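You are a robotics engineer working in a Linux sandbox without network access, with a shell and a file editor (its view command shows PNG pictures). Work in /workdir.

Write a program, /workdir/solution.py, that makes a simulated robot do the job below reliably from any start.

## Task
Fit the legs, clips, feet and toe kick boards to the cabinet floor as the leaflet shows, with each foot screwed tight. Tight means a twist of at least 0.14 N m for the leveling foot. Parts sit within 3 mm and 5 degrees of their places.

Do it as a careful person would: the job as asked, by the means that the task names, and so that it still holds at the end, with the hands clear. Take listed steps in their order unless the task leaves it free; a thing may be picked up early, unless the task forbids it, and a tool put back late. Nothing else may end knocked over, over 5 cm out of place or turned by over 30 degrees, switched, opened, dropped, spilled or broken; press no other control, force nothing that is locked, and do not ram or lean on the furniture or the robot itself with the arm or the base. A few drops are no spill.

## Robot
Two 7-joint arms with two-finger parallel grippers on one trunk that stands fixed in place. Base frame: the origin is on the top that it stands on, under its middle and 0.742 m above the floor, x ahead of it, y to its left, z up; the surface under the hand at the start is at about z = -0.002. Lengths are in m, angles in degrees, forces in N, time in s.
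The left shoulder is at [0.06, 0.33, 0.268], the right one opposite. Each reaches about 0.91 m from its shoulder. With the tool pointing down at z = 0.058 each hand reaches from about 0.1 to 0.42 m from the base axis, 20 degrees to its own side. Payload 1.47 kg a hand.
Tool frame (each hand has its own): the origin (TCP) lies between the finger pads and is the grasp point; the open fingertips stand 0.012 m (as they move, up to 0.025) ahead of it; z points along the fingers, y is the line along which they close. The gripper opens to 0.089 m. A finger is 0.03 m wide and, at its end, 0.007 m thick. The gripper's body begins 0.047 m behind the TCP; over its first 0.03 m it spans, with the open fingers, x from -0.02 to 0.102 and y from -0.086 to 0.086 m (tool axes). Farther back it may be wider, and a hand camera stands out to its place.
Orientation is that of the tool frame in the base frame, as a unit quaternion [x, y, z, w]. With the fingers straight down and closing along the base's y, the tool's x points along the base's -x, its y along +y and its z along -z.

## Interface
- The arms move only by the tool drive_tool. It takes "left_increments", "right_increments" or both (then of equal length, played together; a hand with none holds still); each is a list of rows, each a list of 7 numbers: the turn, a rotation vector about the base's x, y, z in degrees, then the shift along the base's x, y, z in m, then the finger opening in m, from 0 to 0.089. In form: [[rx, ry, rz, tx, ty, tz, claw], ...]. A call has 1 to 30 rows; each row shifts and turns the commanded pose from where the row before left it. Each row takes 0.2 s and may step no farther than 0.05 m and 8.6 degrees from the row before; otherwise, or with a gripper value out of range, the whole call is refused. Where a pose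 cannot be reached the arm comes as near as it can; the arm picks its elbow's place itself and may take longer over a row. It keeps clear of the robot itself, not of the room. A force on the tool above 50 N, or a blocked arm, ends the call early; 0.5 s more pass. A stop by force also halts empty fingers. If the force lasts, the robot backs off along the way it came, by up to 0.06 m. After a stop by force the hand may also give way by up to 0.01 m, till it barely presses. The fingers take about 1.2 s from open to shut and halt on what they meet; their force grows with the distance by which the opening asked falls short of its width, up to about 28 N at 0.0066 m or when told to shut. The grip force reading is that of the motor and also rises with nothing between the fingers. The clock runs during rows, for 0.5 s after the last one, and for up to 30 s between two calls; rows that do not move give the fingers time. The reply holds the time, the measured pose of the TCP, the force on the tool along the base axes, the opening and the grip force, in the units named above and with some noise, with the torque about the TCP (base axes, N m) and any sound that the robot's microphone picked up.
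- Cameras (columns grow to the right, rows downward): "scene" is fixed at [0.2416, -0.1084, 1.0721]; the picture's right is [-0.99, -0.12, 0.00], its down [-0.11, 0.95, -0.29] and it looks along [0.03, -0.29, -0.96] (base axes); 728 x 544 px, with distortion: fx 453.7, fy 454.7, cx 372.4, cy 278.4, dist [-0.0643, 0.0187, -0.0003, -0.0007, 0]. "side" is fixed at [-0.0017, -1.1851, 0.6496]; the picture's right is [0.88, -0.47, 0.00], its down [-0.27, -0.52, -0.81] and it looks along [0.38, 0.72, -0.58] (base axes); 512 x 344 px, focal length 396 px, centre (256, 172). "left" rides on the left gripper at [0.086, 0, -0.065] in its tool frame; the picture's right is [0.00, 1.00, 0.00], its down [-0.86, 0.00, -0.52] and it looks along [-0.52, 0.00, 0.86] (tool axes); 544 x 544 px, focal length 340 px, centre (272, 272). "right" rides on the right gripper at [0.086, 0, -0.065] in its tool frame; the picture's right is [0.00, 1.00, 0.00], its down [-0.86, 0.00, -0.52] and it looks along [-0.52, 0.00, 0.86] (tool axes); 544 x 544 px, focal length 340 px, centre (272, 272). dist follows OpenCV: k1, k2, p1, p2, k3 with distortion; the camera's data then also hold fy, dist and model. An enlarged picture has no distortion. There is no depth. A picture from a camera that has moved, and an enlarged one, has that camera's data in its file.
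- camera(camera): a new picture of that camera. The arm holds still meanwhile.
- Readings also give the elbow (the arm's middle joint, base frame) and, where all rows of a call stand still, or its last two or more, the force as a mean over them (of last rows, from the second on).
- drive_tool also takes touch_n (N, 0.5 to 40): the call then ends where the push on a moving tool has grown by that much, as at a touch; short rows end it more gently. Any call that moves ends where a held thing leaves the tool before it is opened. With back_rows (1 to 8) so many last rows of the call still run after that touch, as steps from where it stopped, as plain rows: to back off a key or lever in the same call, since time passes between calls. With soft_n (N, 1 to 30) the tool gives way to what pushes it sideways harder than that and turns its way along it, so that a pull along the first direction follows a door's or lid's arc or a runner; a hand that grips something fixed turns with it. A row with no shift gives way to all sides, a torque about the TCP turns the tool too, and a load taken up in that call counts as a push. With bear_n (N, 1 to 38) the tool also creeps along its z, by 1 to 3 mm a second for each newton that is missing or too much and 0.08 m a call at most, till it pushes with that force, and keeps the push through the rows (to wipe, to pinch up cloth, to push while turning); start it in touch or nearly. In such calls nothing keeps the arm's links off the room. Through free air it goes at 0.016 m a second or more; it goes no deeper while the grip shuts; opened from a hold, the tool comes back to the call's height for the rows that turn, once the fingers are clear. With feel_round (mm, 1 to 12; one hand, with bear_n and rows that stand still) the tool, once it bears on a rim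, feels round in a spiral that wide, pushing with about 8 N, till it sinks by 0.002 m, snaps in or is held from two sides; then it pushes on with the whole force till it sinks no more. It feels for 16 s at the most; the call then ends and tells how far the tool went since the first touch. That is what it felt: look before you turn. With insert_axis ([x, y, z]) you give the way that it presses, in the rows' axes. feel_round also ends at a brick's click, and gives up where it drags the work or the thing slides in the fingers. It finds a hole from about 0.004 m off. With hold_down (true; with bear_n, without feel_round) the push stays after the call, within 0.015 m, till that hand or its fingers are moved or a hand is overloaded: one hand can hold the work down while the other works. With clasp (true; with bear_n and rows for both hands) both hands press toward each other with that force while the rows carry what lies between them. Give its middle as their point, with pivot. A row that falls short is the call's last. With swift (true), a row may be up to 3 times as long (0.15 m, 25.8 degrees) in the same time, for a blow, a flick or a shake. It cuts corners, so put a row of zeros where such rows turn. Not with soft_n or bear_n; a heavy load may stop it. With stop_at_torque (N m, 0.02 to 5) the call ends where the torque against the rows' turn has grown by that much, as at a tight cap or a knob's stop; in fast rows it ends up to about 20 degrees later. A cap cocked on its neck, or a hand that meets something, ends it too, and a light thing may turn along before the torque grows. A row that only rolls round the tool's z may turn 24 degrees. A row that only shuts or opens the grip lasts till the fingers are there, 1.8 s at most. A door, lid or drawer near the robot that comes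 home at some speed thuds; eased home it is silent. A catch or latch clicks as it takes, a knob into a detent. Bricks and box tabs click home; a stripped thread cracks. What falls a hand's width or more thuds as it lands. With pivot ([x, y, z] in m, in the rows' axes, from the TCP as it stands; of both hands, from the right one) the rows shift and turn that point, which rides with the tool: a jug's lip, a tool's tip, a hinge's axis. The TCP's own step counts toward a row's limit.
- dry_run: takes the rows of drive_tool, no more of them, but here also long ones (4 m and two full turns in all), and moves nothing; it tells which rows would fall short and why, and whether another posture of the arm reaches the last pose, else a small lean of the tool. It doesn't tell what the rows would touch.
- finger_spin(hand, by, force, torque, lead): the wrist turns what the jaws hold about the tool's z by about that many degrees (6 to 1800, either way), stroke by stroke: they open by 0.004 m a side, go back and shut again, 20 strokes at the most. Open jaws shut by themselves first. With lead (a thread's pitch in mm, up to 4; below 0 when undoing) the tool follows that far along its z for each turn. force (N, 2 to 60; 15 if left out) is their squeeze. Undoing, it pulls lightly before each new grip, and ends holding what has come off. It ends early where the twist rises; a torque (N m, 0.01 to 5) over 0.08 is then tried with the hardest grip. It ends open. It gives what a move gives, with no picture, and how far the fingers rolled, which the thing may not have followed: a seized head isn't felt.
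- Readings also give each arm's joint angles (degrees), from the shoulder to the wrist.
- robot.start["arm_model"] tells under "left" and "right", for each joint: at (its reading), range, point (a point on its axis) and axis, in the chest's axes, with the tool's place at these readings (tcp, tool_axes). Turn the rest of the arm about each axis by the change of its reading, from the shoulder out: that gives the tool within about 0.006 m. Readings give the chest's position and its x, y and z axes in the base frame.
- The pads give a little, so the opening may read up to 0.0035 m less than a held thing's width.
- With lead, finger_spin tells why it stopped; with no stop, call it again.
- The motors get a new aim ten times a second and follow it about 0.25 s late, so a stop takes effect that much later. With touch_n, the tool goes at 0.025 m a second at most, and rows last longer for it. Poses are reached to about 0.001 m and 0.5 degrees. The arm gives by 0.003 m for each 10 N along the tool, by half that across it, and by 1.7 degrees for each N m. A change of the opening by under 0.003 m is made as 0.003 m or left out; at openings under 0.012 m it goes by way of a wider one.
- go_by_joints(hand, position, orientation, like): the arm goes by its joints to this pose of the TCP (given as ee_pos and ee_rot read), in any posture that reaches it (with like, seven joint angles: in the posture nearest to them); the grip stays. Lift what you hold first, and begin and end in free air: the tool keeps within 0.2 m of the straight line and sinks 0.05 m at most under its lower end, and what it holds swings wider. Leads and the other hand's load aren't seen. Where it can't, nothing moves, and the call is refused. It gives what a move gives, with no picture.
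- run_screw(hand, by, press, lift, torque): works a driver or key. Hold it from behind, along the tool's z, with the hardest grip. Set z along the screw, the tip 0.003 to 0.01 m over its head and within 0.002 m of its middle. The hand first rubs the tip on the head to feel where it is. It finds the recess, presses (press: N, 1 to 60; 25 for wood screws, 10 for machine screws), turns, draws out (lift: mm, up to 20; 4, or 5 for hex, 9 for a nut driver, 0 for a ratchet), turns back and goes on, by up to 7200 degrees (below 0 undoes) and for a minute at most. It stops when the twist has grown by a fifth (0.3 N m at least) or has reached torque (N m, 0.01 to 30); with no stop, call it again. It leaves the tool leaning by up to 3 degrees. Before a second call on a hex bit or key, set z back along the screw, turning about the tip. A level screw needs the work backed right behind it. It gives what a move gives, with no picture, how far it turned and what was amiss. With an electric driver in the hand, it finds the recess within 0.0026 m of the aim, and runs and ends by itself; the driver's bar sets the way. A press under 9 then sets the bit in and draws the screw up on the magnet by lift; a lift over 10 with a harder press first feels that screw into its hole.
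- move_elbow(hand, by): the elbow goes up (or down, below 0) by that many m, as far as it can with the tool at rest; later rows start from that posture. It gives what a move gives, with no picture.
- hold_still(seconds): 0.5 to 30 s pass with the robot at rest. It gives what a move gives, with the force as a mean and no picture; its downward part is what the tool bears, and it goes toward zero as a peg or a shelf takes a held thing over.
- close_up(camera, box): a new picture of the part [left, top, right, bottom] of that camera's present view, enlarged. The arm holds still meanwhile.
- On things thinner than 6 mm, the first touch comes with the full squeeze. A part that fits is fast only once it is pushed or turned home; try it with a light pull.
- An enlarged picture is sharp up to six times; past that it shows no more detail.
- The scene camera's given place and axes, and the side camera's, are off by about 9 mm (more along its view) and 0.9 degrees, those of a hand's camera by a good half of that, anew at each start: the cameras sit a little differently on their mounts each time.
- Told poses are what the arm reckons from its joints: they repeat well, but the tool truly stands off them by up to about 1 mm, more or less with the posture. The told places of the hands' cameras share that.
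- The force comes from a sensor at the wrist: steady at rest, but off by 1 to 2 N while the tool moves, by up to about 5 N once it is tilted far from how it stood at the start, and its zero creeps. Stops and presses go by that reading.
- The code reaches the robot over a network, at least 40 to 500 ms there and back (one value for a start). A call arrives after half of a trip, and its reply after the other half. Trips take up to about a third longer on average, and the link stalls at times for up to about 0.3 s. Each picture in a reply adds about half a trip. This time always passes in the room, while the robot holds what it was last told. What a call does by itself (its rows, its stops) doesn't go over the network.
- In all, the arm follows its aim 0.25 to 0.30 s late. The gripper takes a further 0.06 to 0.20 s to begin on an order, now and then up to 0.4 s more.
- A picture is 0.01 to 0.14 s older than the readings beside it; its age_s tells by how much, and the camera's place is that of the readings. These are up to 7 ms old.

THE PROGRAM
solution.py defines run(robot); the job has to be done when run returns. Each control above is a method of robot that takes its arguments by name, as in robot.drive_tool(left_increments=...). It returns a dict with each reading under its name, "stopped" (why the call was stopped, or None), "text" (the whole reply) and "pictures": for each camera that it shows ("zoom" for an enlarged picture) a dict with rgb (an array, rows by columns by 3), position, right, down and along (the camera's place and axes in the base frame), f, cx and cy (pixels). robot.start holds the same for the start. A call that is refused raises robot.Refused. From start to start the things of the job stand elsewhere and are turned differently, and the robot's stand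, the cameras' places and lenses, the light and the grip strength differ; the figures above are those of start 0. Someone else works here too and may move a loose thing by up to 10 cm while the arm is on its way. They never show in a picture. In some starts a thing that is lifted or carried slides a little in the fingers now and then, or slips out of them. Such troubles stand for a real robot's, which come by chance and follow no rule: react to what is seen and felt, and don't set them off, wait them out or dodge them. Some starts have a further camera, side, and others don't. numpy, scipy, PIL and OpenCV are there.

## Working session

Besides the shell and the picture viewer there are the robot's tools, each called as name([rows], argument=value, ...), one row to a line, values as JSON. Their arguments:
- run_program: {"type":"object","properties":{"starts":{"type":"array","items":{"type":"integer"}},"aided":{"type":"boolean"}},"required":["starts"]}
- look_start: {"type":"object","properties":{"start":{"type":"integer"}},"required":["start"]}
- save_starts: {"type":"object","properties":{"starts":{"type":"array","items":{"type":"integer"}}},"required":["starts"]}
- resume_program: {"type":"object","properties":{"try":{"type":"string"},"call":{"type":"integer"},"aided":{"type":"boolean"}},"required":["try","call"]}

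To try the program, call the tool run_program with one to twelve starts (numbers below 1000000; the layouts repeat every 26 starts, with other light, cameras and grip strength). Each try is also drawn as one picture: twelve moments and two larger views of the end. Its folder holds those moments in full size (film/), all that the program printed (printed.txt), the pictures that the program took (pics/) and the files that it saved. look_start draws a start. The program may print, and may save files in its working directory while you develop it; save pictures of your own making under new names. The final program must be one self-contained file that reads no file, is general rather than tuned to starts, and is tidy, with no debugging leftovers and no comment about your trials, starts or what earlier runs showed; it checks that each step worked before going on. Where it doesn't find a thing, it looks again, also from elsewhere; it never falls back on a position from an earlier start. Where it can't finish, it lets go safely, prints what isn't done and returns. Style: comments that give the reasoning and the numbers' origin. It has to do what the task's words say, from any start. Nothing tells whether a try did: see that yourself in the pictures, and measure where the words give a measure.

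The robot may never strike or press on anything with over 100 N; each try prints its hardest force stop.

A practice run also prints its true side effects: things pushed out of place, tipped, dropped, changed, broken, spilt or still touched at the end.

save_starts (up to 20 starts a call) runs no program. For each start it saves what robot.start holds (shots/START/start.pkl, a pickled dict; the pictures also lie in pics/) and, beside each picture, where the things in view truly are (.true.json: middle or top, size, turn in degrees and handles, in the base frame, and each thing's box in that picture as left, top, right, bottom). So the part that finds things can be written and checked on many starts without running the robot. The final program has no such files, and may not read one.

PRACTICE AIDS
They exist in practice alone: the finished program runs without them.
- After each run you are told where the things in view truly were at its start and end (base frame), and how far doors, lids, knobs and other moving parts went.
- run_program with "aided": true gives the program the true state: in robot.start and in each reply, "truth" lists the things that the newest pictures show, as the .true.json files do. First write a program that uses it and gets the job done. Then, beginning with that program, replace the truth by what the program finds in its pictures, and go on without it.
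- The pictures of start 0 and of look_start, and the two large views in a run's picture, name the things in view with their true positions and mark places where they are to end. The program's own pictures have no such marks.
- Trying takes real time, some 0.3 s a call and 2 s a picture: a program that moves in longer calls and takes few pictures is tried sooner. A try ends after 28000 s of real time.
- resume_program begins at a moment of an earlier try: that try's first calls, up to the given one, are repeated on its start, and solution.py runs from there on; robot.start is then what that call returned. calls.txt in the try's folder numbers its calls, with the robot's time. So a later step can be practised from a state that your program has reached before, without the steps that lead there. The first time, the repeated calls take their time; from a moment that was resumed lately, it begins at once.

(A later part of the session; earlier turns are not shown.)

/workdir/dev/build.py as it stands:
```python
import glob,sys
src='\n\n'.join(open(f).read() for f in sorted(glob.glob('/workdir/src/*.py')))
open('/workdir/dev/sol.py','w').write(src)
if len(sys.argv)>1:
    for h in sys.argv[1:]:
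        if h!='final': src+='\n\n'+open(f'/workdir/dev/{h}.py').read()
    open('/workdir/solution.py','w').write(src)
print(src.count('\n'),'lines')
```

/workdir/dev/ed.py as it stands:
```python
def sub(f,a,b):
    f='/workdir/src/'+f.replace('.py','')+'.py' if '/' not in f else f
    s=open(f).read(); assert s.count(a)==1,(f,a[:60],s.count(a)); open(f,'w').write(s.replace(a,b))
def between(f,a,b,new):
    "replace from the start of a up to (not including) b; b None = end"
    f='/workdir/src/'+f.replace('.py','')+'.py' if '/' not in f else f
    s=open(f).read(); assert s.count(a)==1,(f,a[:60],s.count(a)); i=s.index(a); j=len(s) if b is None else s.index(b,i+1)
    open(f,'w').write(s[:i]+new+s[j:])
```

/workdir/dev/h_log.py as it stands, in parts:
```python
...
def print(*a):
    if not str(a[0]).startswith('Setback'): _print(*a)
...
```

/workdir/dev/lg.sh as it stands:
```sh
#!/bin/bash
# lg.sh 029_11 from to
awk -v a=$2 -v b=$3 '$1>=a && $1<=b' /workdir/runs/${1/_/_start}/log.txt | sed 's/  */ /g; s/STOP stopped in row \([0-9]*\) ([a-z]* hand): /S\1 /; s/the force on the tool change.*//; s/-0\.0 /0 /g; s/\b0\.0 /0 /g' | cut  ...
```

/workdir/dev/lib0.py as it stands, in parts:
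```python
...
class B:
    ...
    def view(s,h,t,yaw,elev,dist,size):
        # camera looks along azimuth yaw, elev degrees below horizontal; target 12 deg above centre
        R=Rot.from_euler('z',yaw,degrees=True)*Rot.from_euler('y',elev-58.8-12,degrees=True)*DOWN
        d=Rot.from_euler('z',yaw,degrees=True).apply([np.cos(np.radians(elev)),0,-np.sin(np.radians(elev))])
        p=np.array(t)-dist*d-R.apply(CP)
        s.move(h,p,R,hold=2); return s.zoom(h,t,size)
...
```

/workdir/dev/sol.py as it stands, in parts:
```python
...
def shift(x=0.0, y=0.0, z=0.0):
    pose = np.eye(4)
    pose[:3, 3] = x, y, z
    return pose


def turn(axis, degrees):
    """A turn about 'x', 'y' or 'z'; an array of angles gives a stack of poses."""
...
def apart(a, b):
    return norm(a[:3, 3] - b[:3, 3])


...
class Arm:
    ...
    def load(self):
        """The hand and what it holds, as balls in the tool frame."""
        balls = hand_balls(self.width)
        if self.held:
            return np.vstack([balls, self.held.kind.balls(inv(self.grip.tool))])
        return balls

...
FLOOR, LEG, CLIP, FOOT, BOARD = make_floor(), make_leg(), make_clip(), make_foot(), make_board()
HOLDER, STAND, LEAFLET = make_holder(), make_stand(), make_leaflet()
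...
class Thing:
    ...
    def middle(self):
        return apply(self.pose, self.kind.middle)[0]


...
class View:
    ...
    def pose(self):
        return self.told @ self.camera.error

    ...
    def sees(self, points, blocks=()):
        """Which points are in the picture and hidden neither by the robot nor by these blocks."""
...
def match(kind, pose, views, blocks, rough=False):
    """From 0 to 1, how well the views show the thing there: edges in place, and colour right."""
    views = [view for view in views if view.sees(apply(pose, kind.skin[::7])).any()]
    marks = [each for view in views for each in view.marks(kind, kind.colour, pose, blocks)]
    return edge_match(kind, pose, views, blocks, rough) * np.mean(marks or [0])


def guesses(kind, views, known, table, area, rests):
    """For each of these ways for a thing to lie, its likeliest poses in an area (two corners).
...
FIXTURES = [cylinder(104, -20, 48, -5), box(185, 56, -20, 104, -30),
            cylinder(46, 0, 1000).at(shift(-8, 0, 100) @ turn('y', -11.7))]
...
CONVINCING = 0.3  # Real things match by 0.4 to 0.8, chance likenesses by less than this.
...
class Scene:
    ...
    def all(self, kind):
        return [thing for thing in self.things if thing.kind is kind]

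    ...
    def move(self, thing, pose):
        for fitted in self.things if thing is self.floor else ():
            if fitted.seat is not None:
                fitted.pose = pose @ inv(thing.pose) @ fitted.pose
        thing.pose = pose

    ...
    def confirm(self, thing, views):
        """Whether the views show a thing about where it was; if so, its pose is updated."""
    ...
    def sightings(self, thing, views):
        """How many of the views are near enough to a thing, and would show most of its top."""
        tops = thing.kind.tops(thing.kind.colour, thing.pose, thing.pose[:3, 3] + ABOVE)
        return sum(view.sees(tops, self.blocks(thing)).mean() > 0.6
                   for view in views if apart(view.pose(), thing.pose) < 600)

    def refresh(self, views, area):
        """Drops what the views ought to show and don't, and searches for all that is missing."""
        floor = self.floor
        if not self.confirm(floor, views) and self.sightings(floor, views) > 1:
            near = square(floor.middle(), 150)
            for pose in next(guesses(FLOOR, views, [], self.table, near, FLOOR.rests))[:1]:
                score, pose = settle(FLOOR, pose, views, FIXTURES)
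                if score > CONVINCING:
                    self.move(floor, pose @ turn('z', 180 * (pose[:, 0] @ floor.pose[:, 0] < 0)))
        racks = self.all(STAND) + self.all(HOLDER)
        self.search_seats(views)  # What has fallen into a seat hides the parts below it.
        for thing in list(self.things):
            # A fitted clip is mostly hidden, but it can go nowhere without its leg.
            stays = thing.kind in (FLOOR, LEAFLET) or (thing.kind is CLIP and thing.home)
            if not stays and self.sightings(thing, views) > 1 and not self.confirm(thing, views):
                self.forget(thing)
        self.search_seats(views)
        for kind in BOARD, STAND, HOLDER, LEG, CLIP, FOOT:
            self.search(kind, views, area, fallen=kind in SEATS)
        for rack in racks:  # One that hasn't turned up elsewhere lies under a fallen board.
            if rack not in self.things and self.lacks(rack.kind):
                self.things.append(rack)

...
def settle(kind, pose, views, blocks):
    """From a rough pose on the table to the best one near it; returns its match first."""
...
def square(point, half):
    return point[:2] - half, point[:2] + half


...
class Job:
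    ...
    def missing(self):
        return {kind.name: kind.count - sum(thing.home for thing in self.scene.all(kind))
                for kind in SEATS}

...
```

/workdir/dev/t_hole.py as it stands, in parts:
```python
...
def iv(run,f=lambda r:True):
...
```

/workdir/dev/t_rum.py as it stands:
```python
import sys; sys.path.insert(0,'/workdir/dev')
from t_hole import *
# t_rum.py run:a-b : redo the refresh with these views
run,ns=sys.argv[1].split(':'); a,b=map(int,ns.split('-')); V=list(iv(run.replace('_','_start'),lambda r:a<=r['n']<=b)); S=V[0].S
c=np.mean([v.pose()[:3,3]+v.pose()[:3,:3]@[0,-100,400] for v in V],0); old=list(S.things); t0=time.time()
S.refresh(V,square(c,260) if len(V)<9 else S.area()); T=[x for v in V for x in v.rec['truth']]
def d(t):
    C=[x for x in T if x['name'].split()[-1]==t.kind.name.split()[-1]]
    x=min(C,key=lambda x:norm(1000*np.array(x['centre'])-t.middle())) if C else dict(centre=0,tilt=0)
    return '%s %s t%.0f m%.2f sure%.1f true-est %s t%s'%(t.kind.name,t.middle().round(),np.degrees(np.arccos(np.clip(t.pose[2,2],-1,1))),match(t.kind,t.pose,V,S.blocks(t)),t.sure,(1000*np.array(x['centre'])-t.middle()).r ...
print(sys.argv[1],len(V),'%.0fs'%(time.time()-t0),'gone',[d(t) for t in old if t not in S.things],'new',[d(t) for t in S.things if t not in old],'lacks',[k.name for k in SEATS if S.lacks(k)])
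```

View /workdir/v/a.jpg

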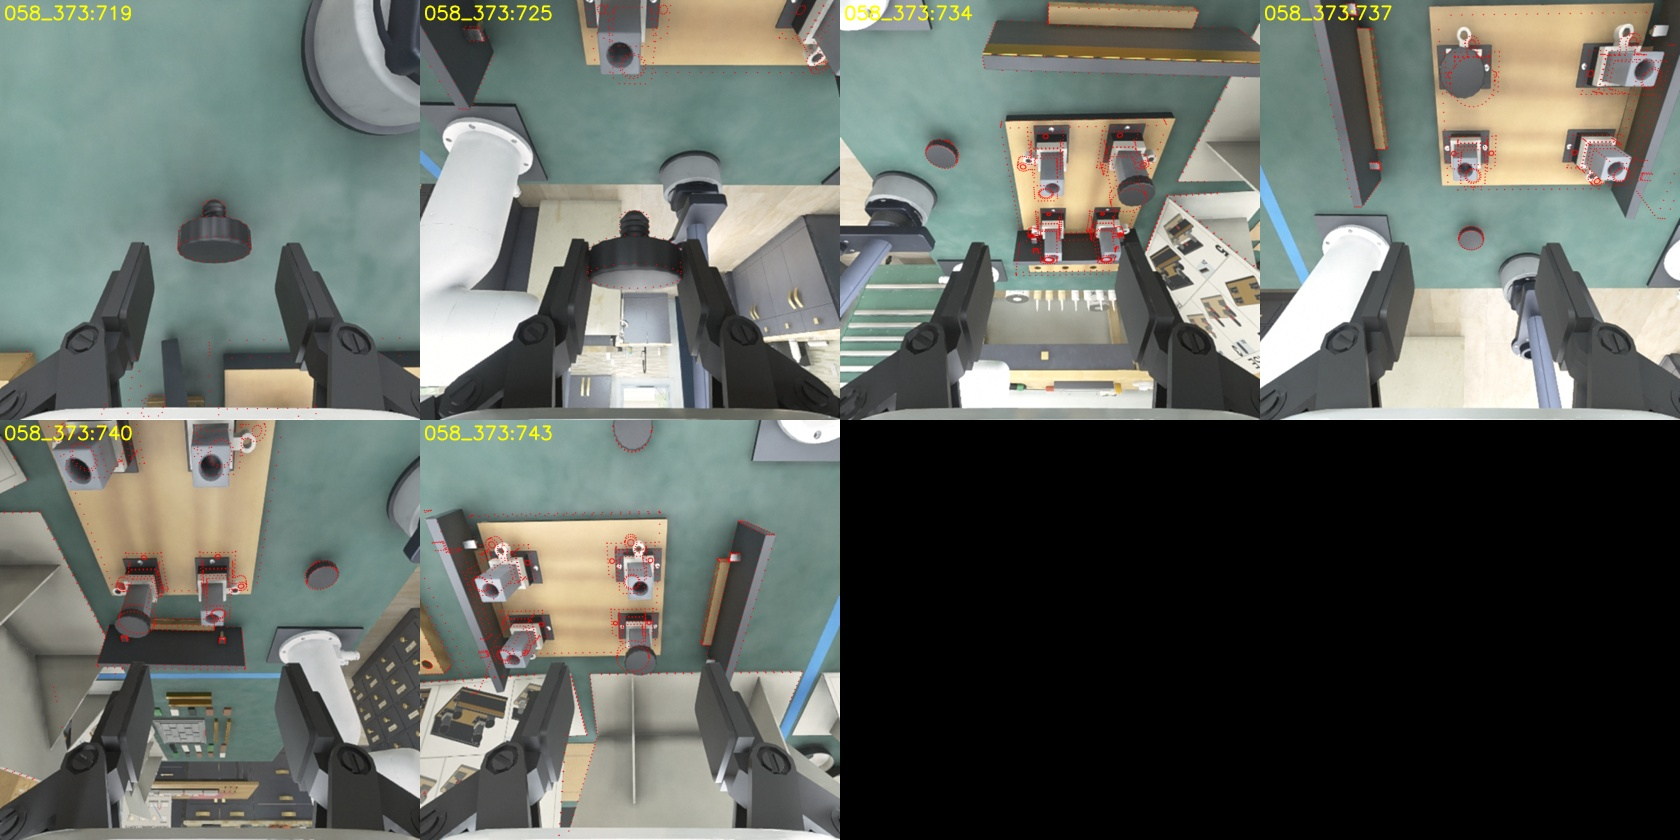

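```bash
cd /workdir; cat > /tmp/a.py <<'EOF'
import pickle,numpy as np
V=pickle.load(open('/workdir/runs/058_start373/views.pkl','rb')); last={}
for r in V:
    if r['n']>800: break
    for x in r['truth']:
        c=1000*np.array(x['centre'])
        if x['name'] in('toe kick board','cabinet floor','board stand','foot holder') and c[1]<100:
            if x['name'] not in last or np.abs(last[x['name']]-c).max()>1.5: print(r['n'],x['name'],c.round(),x.get('tilt')); last[x['name']]=c
EOF
python3 /tmp/a.py; W=150 bash dev/lg.sh 058_373 484 495 | grep -v confirm; W=150 bash dev/lg.sh 058_373 688 700; sed -n 1,14p dev/t_hole.py
```

```text
6 cabinet floor [327.  33.  13.] 0
6 toe kick board [ 329. -164.   43.] 0
42 foot holder [ 346. -261.    6.] 0
48 board stand [ 329. -171.    2.] 0
478 cabinet floor [325.  33.  13.] 0
499 toe kick board [ 328. -149.   42.] 13
499 board stand [ 329. -165.    2.] 0
502 toe kick board [ 328. -147.   42.] 13
502 board stand [ 328. -162.    2.] 0
701 toe kick board [ 328. -142.   42.] 13
701 board stand [ 328. -157.    2.] 0
717 toe kick board [ 327. -121.   42.] 13
717 board stand [ 328. -136.    2.] 0
719 toe kick board [ 327. -117.   42.] 13
719 board stand [ 327. -133.    2.] 0
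725 toe kick board [ 326. -109.   42.] 13
734 toe kick board [ 326. -105.   42.] 12
740 board stand [ 327. -120.    2.] 0
484 r go [333.0 -567.6 274.2|-68.8 t4.1] F 1.7 -0.7 -0.9 T0.03 w59.6 
485 r go [383.1 -261.7 188.3|-45.0 t6.8] F 2.0 -0.3 -1.0 T0.04 w60.0 
488 r d25(0.2 -3.1 0.6 -121.0) to5 [381.6 -262.4 68.6|-45.0 t7.0] F 2.0 -0.6 -1.1 T0.04 w60.0 
490 r d5(0.4 -1.4 -0.5 -19.9) to5 [380.6 -262.4 48.8|-44.3 t7.1] F 2.0 -0.6 -1.1 T0.05 w59.6 
491 r d1(0 0 0 0.0) [380.6 -262.5 49.0|-44.4 t7.0] F 1.9 -0.5 -0.7 T0.05 w43.6 
492 r d8(0 0 0 140.0) [380.1 -262.7 188.7|-44.4 t7.0] F 2.0 -0.7 -1.4 T0.04 w43.6 
493 r go [393.4 -190.0 221.4|36.2 t5.8] F 1.9 -0.4 -1.8 T0.05 w43.2 
493 !! SETBACK FORCED DROP foot [389.9 -186.2 170.4|36.2 t5.8]
494 r d3(0.6 -2.2 21.6 8.5) [391.2 -168.5 230.6|36.9 t13.4] F 1.9 -0.5 -1.1 T0.03 w68.4 
495 r d1(0 0 0 0.0) [391.2 -168.3 230.4|36.9 t13.4] F 2.0 -0.6 -1.2 T0.03 w0.0 
495 !! SETBACK a foot slipped out of the fingers
689 r go [385.2 -575.4 264.4|-90.0 t0.0] F 2.5 -0.5 -1.1 T0.03 w59.6 
690 r go [446.7 -185.5 167.4|-85.1 t0.2] F 2.5 -0.3 -0.9 T0.03 w59.6 
692 confirm foot True m0.52 step -1.7 1.2 0 0 0 -0.8 true-est 0.8 0.1 -1.0 tilt 90
693 r d20(-0.6 -1.3 1.0 -98.2) to5 [444.9 -185.6 69.5|-85.7 t0.4] F 2.6 -0.5 -1.1 T0.03 w59.6 
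694 confirm foot True m0.43 step -0.7 0.8 0 0 0 1.1 true-est 1.8 -0.6 -1.0 tilt 90
695 r d10(1.0 -0.8 1.7 -42.2) to5 [444.1 -184.3 27.0|-84.7 t0.1] F 2.4 -0.4 -1.1 T0.03 w59.6 
696 r d1(0 0 0 0.0) [444.0 -184.3 27.2|-84.7 t0.1] F 2.4 -0.4 -0.7 T0.03 w43.2 
697 r d8(0 0 0 140.0) [444.0 -184.0 168.0|-84.7 t0.1] F 2.7 -0.4 -1.6 T0.03 w43.2 
698 r go [256.0 -196.5 170.1|76.7 t20.8] F 2.5 -0.7 -1.8 T-0.02 w43.2 
699 r go [111.0 -107.0 173.3|-179.6 t39.0] F 2.4 -0.6 -1.7 T0.08 w43.2 
import sys; sys.path.insert(0,'/workdir/dev')
from vt import *
def iv(run,f=lambda r:True):
    V=pickle.load(open(f'/workdir/runs/{run}/views.pkl','rb')); cams={}; i0=next(i for i,r in enumerate(V) if len(r['things'])>1)
    err={r['arm']:r['error'] for r in V[i0:]}
    for i,r in enumerate(V):
        if i<i0:
            if r['arm'] not in err: continue
            r.update(things=V[i0]['things'],error=err[r['arm']],table=V[i0]['table'],home=V[i0]['home'])
        if not f(r) and len(getattr(cams.get(r['arm']),'mats',[]))>2: continue
        pic=dict(r['pic'],rgb=cv2.imdecode(r['png'],1)); c=cams.setdefault(r['arm'],Camera(pic,r['tool'])); c.error=r['error']
        v=View(pic,c,r['balls']); v.rgb=pic['rgb']; v.rec=r
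        S=v.S=Scene(); S.unseen=[]; S.table=r['table']; S.things=[Thing(KK[a],p) for a,p,s in r['things']]; S.floor=S.things[0]
        for t,(a,p,s),h in zip(S.things,r['things'],r['home']):
```

```bash
cd /workdir; cat > dev/t_lock.py <<'EOF'
import sys; sys.path.insert(0,'/workdir/dev')
from t_hole import *
import copy
# t_lock.py run:a-b kind : shift the model, refresh, and see whether it comes back
run,ns=sys.argv[1].split(':'); a,b=map(int,ns.split('-')); V=list(iv(run.replace('_','_start'),lambda r:a<=r['n']<=b)); S=V[0].S
c=np.mean([v.pose()[:3,3]+v.pose()[:3,:3]@[0,-100,400] for v in V],0)
S.refresh(V,square(c,260)); base=list(S.things); K=dict(floor=FLOOR,board=BOARD,leg=LEG,clip=CLIP,foot=FOOT)[sys.argv[2]]
i=max((i for i,t in enumerate(base) if t.kind is K and t.seat is None),key=lambda i:S.sightings(base[i],V)); out=[]
D=dict(floor=[(x,y,0) for x,y in((8,0),(12,0),(-14,0),(20,0),(30,0),(-50,0),(90,0),(0,9),(0,-13),(0,20),(0,40),(0,-70),(0,100),(10,10))]+[(0,0,8),(20,0,-15)],
 board=[(x,0,0) for x in (8,12,-16,24,-35,50,-70,95)]+[(0,12,0),(0,-12,0),(0,20,0)]).get(sys.argv[2],[(x,y,0) for x,y in((8,0),(-12,0),(18,0),(30,0),(0,8),(0,-12),(0,20))])
t0=time.time()
for x,y,w in D:
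    S.things=[copy.copy(t) for t in base]; S.floor=S.things[0]; S.move(S.things[i],base[i].pose@shift(x,y)@turn('z',w))
    one=copy.copy(S.things[i]); r1=[]
    S.refresh(V,square(c,260)); e=min([norm(t.middle()-base[i].middle()) for t in S.all(K)]+[999])
    out.append('%s:%.0f%s'%((x,y,w),e,'' if sum(t.home for t in S.things)==sum(t.home for t in base) else '!'))
print(sys.argv[1:],'seen',S.sightings(base[i],V),'%.1fs'%((time.time()-t0)/len(D)),' '.join(out).replace(', ',','))
EOF
python3 dev/build.py; (python3 dev/t_lock.py 058_373:496-508 floor; python3 dev/t_lock.py 058_373:443-455 board) & (python3 dev/t_lock.py 058_371:415-430 floor; python3 dev/t_lock.py 058_371:415-430 board) & (python3 dev/t_lock.py 058_372:130-146 floor;python3 dev/t_lock.py 058_372:130-146 board) & (python3 dev/t_lock.py 058_366:797-816 floor; python3 dev/t_lock.py 058_366:797-816 board); wait
```

```text
2347 lines
['058_372:130-146', 'floor'] seen 4 3.6s (8,0,0):3 (12,0,0):9 (-14,0,0):11 (20,0,0):0 (30,0,0):0 (-50,0,0):0 (90,0,0):0 (0,9,0):0 (0,-13,0):7 (0,20,0):0 (0,40,0):0 (0,-70,0):0 (0,100,0):104! (10,10,0):0 (0,0,8):1! (20,0,-15):0
['058_371:415-430', 'floor'] seen 4 4.5s (8,0,0):0 (12,0,0):13! (-14,0,0):12! (20,0,0):0 (30,0,0):0 (-50,0,0):0 (90,0,0):0 (0,9,0):0 (0,-13,0):0 (0,20,0):0 (0,40,0):0 (0,-70,0):0 (0,100,0):0 (10,10,0):0 (0,0,8):0 (20,0,-15):0
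['058_366:797-816', 'floor'] seen 0 16.4s (8,0,0):0 (12,0,0):7 (-14,0,0):13 (20,0,0):20! (30,0,0):30! (-50,0,0):50! (90,0,0):90! (0,9,0):0 (0,-13,0):13! (0,20,0):20! (0,40,0):40! (0,-70,0):70 (0,100,0):100! (10,10,0):7 (0,0,8):1! (20,0,-15):20!
['058_372:130-146', 'board'] seen 4 22.9s (8,0,0):0 (12,0,0):10 (-16,0,0):0 (24,0,0):0 (-35,0,0):0 (50,0,0):0 (-70,0,0):0 (95,0,0):0 (0,12,0):0 (0,-12,0):0 (0,20,0):0
['058_371:415-430', 'board'] seen 4 27.5s (8,0,0):0 (12,0,0):1 (-16,0,0):1 (24,0,0):0 (-35,0,0):0 (50,0,0):0 (-70,0,0):0 (95,0,0):0 (0,12,0):0 (0,-12,0):0 (0,20,0):0
['058_366:797-816', 'board'] seen 2 11.2s (8,0,0):0 (12,0,0):0 (-16,0,0):0 (24,0,0):0 (-35,0,0):0 (50,0,0):0 (-70,0,0):0 (95,0,0):0 (0,12,0):0 (0,-12,0):0 (0,20,0):0
['058_373:496-508', 'floor'] seen 2 27.8s (8,0,0):0 (12,0,0):9! (-14,0,0):10 (20,0,0):19! (30,0,0):28! (-50,0,0):3 (90,0,0):90! (0,9,0):0 (0,-13,0):0 (0,20,0):0 (0,40,0):0 (0,-70,0):2 (0,100,0):104! (10,10,0):8! (0,0,8):0 (20,0,-15):3
['058_373:443-455', 'board'] seen 1 1.5s (8,0,0):8 (12,0,0):12 (-16,0,0):16 (24,0,0):24 (-35,0,0):35 (50,0,0):50 (-70,0,0):70 (95,0,0):1 (0,12,0):12 (0,-12,0):12 (0,20,0):20
```

```bash
cd /workdir; sed -n '/^def edge_match/,$p' src/40_vision.py
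```

```text
def edge_match(kind, pose, views, blocks, rough=False, doubt=10.0):
    """From 0 to 1, how much of the thing's outline the views show in place. A few points prove
    nothing, so `doubt` misses are added."""
    slack = kind.grain * (0.75 if rough else 0.25)
    # Edges are summed by their heading (on the table, or in the one picture), so that one long line
    # doesn't pass for a whole outline.
    axes = (views[0].pose() if len(views) == 1 else np.eye(3))[:3, :2]
    found, wanted = np.zeros((2, 2)), doubt / 2 * np.eye(2)
    for view in views:
        points, across = view.outline(kind, pose, blocks)
        if len(points) >= 8:
            miss, clear, pixel = view.find_edges(points, across, kind.colour, 2 * slack)
            hits = clear * np.exp(-0.5 * (miss / np.maximum(pixel, slack)) ** 2)
            across = across @ axes
            found += across.T * hits @ across
            wanted += across.T @ across
    return np.sqrt(abs(det(found)) / det(wanted))


def match(kind, pose, views, blocks, rough=False):
    """From 0 to 1, how well the views show the thing there: edges in place, and colour right."""
    views = [view for view in views if view.sees(apply(pose, kind.skin[::7])).any()]
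    marks = [each for view in views for each in view.marks(kind, kind.colour, pose, blocks)]
    return edge_match(kind, pose, views, blocks, rough) * np.mean(marks or [0])


def guesses(kind, views, known, table, area, rests):
    """For each of these ways for a thing to lie, its likeliest poses in an area (two corners).

    The views are laid over each other on level planes. On the plane through a real edge or top
    face they agree, and there the thing's outline is tried at each place and heading.
    """
    grain = kind.grain
    rim = int(kind.size * 0.75 / grain) + 2
    low = np.array(area[0]) - rim * grain
    nx, ny = (np.subtract(area[1], area[0]) / grain).astype(int) + 1
    evidence = [view.evidence(kind, known, table) for view in views if rests]

    @functools.cache
    def plane(level):
        grid = np.array([[grain, 0, low[0]], [0, grain, low[1]],
                         [0, 0, table + level * grain], [0, 0, 1]])
        *sums, weight = cv2.split(sum(
            cv2.warpPerspective(image, lens @ grid, (nx + 2 * rim, ny + 2 * rim),
                                flags=cv2.INTER_LINEAR | cv2.WARP_INVERSE_MAP)
            for image, lens in evidence))
        return np.array(sums) / (weight + 0.5)

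    def at(points):
        for i, j, level in np.round(points / grain).astype(int) + [rim, rim, 0]:
            yield plane(level)[:, j:j + ny, i:i + nx]

    for rest in rests:
        points, across = kind.outline(rest, ABOVE)
        tops = kind.tops(kind.colour, rest, ABOVE)[:24]
        some = np.random.default_rng(0).permutation(len(points))[:70]
        normals = np.arctan2(across[some, 1], across[some, 0])
        period = 360 / kind.spins if abs(rest[2, 2]) > 0.99 else 360
        best, best_yaw = np.zeros((2, ny, nx), np.float32)
        for yaw in np.arange(0, period, np.degrees(3 * grain / kind.size)):
            spin = turn('z', yaw)
            angles = np.float32(2 * (normals + np.radians(yaw)))
            edges = sum(cell[1] * np.cos(angle) + cell[2] * np.sin(angle)
                        for cell, angle in zip(at(apply(spin, points[some])), angles)) / len(some)
            score = edges * sum(cell[0] for cell in at(apply(spin, tops))) / len(tops)
            best_yaw[score > best] = yaw
            best = np.maximum(best, score)
        peaks = np.argwhere((best == cv2.dilate(best, np.ones((7, 7)))) & (best > 0.04))
        yield [shift(area[0][0] + i * grain, area[0][1] + j * grain, table)
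               @ turn('z', float(best_yaw[j, i])) @ rest
               for j, i in peaks[np.argsort(-best[tuple(peaks.T)])[:80]]]
```

```bash
cd /workdir; cat > /tmp/e.py <<'EOF'
from ed import *
sub('45_scene','''    def refresh(self, views, area):
        """Drops what the views ought to show and don't, and searches for all that is missing."""
        floor = self.floor
        if not self.confirm(floor, views) and self.sightings(floor, views) > 1:
            near = square(floor.middle(), 150)
            for pose in next(guesses(FLOOR, views, [], self.table, near, FLOOR.rests))[:1]:
                score, pose = settle(FLOOR, pose, views, FIXTURES)
                if score > CONVINCING:
                    self.move(floor, pose @ turn('z', 180 * (pose[:, 0] @ floor.pose[:, 0] < 0)))
''','''    def follow_floor(self, views):
        """Seeks the cabinet floor afresh. If it was moved, a fit from its old pose can settle on
        the wrong edges and match half as well; a new pose has to beat that by more than chance."""
        floor, near = self.floor, square(self.floor.middle(), 150)
        best = max(1.15 * settle(FLOOR, floor.pose, views, FIXTURES)[0], CONVINCING)
        for pose in next(guesses(FLOOR, views, [], self.table, near, FLOOR.rests))[:3]:
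            score, pose = settle(FLOOR, pose, views, FIXTURES)
            if score > best:
                best = score
                self.move(floor, pose @ turn('z', 180 * (pose[:, 0] @ floor.pose[:, 0] < 0)))

    def refresh(self, views, area):
        """Drops what the views ought to show and don't, and searches for all that is missing."""
        if sum(view.sees(self.floor.middle()[None])[0] for view in views) > 1:
            self.follow_floor(views)
        self.confirm(self.floor, views)
''')
EOF
PYTHONPATH=dev python3 /tmp/e.py; python3 dev/build.py; awk 'length>100' src/*.py
sed -i 's/^t0=time.time()$/t0=time.time()\nif K is FLOOR: S.search=lambda *a,**k: None/' dev/t_lock.py
(python3 dev/t_lock.py 058_373:496-508 floor; python3 dev/t_rum.py 058_373:730-743 | cut -c1-300) & (python3 dev/t_lock.py 058_371:415-430 floor; python3 dev/t_lock.py 058_368:298-313 floor) & (python3 dev/t_lock.py 058_372:130-146 floor; python3 dev/t_lock.py 058_369:593-608 floor) & (python3 dev/t_lock.py 058_366:797-816 floor;  python3 dev/t_lock.py 058_365:710-726 floor); wait
```

```text
2354 lines
['058_366:797-816', 'floor'] seen 0 0.8s (8,0,0):0 (12,0,0):7 (-14,0,0):13 (20,0,0):20! (30,0,0):30! (-50,0,0):50! (90,0,0):0 (0,9,0):0 (0,-13,0):13! (0,20,0):20! (0,40,0):40! (0,-70,0):70 (0,100,0):0 (10,10,0):7 (0,0,8):1! (20,0,-15):20!
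['058_371:415-430', 'floor'] seen 4 3.5s (8,0,0):0 (12,0,0):0 (-14,0,0):0 (20,0,0):0 (30,0,0):0 (-50,0,0):0 (90,0,0):0 (0,9,0):0 (0,-13,0):0 (0,20,0):0 (0,40,0):0 (0,-70,0):0 (0,100,0):0 (10,10,0):0 (0,0,8):0 (20,0,-15):0
['058_372:130-146', 'floor'] seen 4 3.2s (8,0,0):0 (12,0,0):0 (-14,0,0):0 (20,0,0):0 (30,0,0):0 (-50,0,0):0 (90,0,0):0 (0,9,0):0 (0,-13,0):0 (0,20,0):0 (0,40,0):0 (0,-70,0):0 (0,100,0):0 (10,10,0):0 (0,0,8):0 (20,0,-15):0
['058_365:710-726', 'floor'] seen 1 3.0s (8,0,0):0 (12,0,0):0 (-14,0,0):0 (20,0,0):0 (30,0,0):0 (-50,0,0):0 (90,0,0):0 (0,9,0):0 (0,-13,0):0 (0,20,0):0 (0,40,0):0 (0,-70,0):0 (0,100,0):0 (10,10,0):0 (0,0,8):0 (20,0,-15):0
['058_373:496-508', 'floor'] seen 3 4.1s (8,0,0):0 (12,0,0):0 (-14,0,0):0 (20,0,0):0 (30,0,0):0 (-50,0,0):0 (90,0,0):0 (0,9,0):0 (0,-13,0):0 (0,20,0):0 (0,40,0):0 (0,-70,0):0 (0,100,0):0 (10,10,0):0 (0,0,8):0 (20,0,-15):0
058_373:730-743 4 7s gone [] new [] lacks ['foot']
['058_369:593-608', 'floor'] seen 4 2.2s (8,0,0):0 (12,0,0):0 (-14,0,0):0 (20,0,0):0 (30,0,0):0 (-50,0,0):0 (90,0,0):0 (0,9,0):0 (0,-13,0):0 (0,20,0):0 (0,40,0):0 (0,-70,0):0 (0,100,0):0 (10,10,0):0 (0,0,8):0 (20,0,-15):0
['058_368:298-313', 'floor'] seen 4 2.5s (8,0,0):0 (12,0,0):0 (-14,0,0):0 (20,0,0):0 (30,0,0):0 (-50,0,0):0 (90,0,0):0 (0,9,0):0 (0,-13,0):0 (0,20,0):0 (0,40,0):0 (0,-70,0):0 (0,100,0):0 (10,10,0):0 (0,0,8):0 (20,0,-15):0
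```

```bash
cd /workdir; cat > /tmp/e.py <<'EOF'
from ed import *
sub('45_scene','''        if sum(view.sees(self.floor.middle()[None])[0] for view in views) > 1:
            self.follow_floor(views)
''','''        work_shows = sum(view.sees(self.floor.middle()[None])[0] for view in views) > 1
        if work_shows:
            self.follow_floor(views)
''')
sub('45_scene','''            stays = thing.kind in (FLOOR, LEAFLET) or (thing.kind is CLIP and thing.home)
''','''            stays = (thing.kind in (FLOOR, LEAFLET)
                     or thing.home and (thing.kind is CLIP or not work_shows))
''')
EOF
PYTHONPATH=dev python3 /tmp/e.py; python3 dev/build.py; awk 'length>100' src/*.py; python3 dev/t_lock.py 058_366:797-816 floor
cat > /tmp/b.py <<'EOF'
import glob,re
# all logged refreshes of run 058 -> specs
for f in sorted(glob.glob('/workdir/runs/058_start3[67]*/log.txt')):
    if '373' in f: continue
    for l in open(f):
        m=re.match(r' *(\d+) .* refresh (\d+) views',l)
        if m and int(m[2])<=4 and not ('367' in f and int(m[1])>450): print('%s:%d-%d'%(f.split('/')[3].replace('start',''),int(m[1])-12,int(m[1])))
EOF
cat > dev/t_ff.py <<'EOF'
import sys; sys.path.insert(0,'/workdir/dev')
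from t_hole import *
run,ns=sys.argv[1].split(':'); a,b=map(int,ns.split('-')); V=list(iv(run.replace('_','_start'),lambda r:a<=r['n']<=b))[-4:]; S=V[0].S
p=S.floor.pose; n=sum(v.sees(S.floor.middle()[None])[0] for v in V); S.follow_floor(V)
print(sys.argv[1][4:],'n%d'%n,'moved %.0f'%apart(p,S.floor.pose),end='; ')
EOF
python3 /tmp/b.py | xargs -P 3 -n 1 python3 dev/t_ff.py
```

```text
2356 lines
['058_366:797-816', 'floor'] seen 0 0.2s (8,0,0):0 (12,0,0):7 (-14,0,0):13 (20,0,0):20 (30,0,0):30 (-50,0,0):50 (90,0,0):0 (0,9,0):0 (0,-13,0):13 (0,20,0):20 (0,40,0):40 (0,-70,0):70 (0,100,0):0 (10,10,0):7 (0,0,8):1 (20,0,-15):20
363:190-202 n1 moved 0; 363:221-233 n4 moved 0; 363:267-279 n4 moved 0; 363:367-379 n3 moved 0; 363:601-613 n2 moved 0; 363:710-722 n3 moved 0; 363:813-825 n4 moved 0; 364:317-329 n4 moved 0; 364:206-218 n4 moved 0; 364:618-630 n3 moved 0; 365:158-170 n2 moved 0; 364:674-686 n4 moved 0; 365:470-482 n4 moved 0; 365:587-599 n3 moved 0; 365:642-654 n4 moved 0; 365:711-723 n3 moved 0; 366:109-121 n3 moved 0; 365:802-814 n4 moved 0; 366:374-386 n4 moved 0; 366:735-747 n3 moved 0; 366:808-820 n2 moved 0; 366:843-855 n4 moved 0; 367:133-145 n0 moved 0; 367:107-119 n4 moved 0; 367:157-169 n4 moved 0; 367:190-202 n4 moved 0; 367:273-285 n4 moved 0; 368:248-260 n1 moved 0; 367:409-421 n3 moved 0; 368:301-313 n4 moved 0; 368:327-339 n4 moved 0; 368:559-571 n4 moved 0; 368:594-606 n4 moved 0; 368:667-679 n3 moved 0; 368:758-770 n4 moved 0; 369:85-97 n3 moved 0; 369:278-290 n4 moved 0; 369:297-309 n4 moved 0; 369:320-332 n4 moved 0; 369:569-581 n2 moved 0; 369:594-606 n4 moved 0; 369:617-629 n4 moved 0; 369:728-740 n2 moved 0; 371:153-165 n4 moved 0; 369:822-834 n4 moved 0; 371:416-428 n4 moved 0; 371:710-722 n4 moved 0; 371:652-664 n3 moved 0; 372:131-143 n4 moved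 0; 372:256-268 n4 moved 0; 372:380-392 n1 moved 0; 372:678-690 n3 moved 0; 372:769-781 n4 moved 0; 
```

```bash
cd /workdir; python3 dev/build.py final; cp solution.py bak/final_059.py; cp -r src bak/src_059; python3 dev/build.py h_log
```

```text
2356 lines
2437 lines
```

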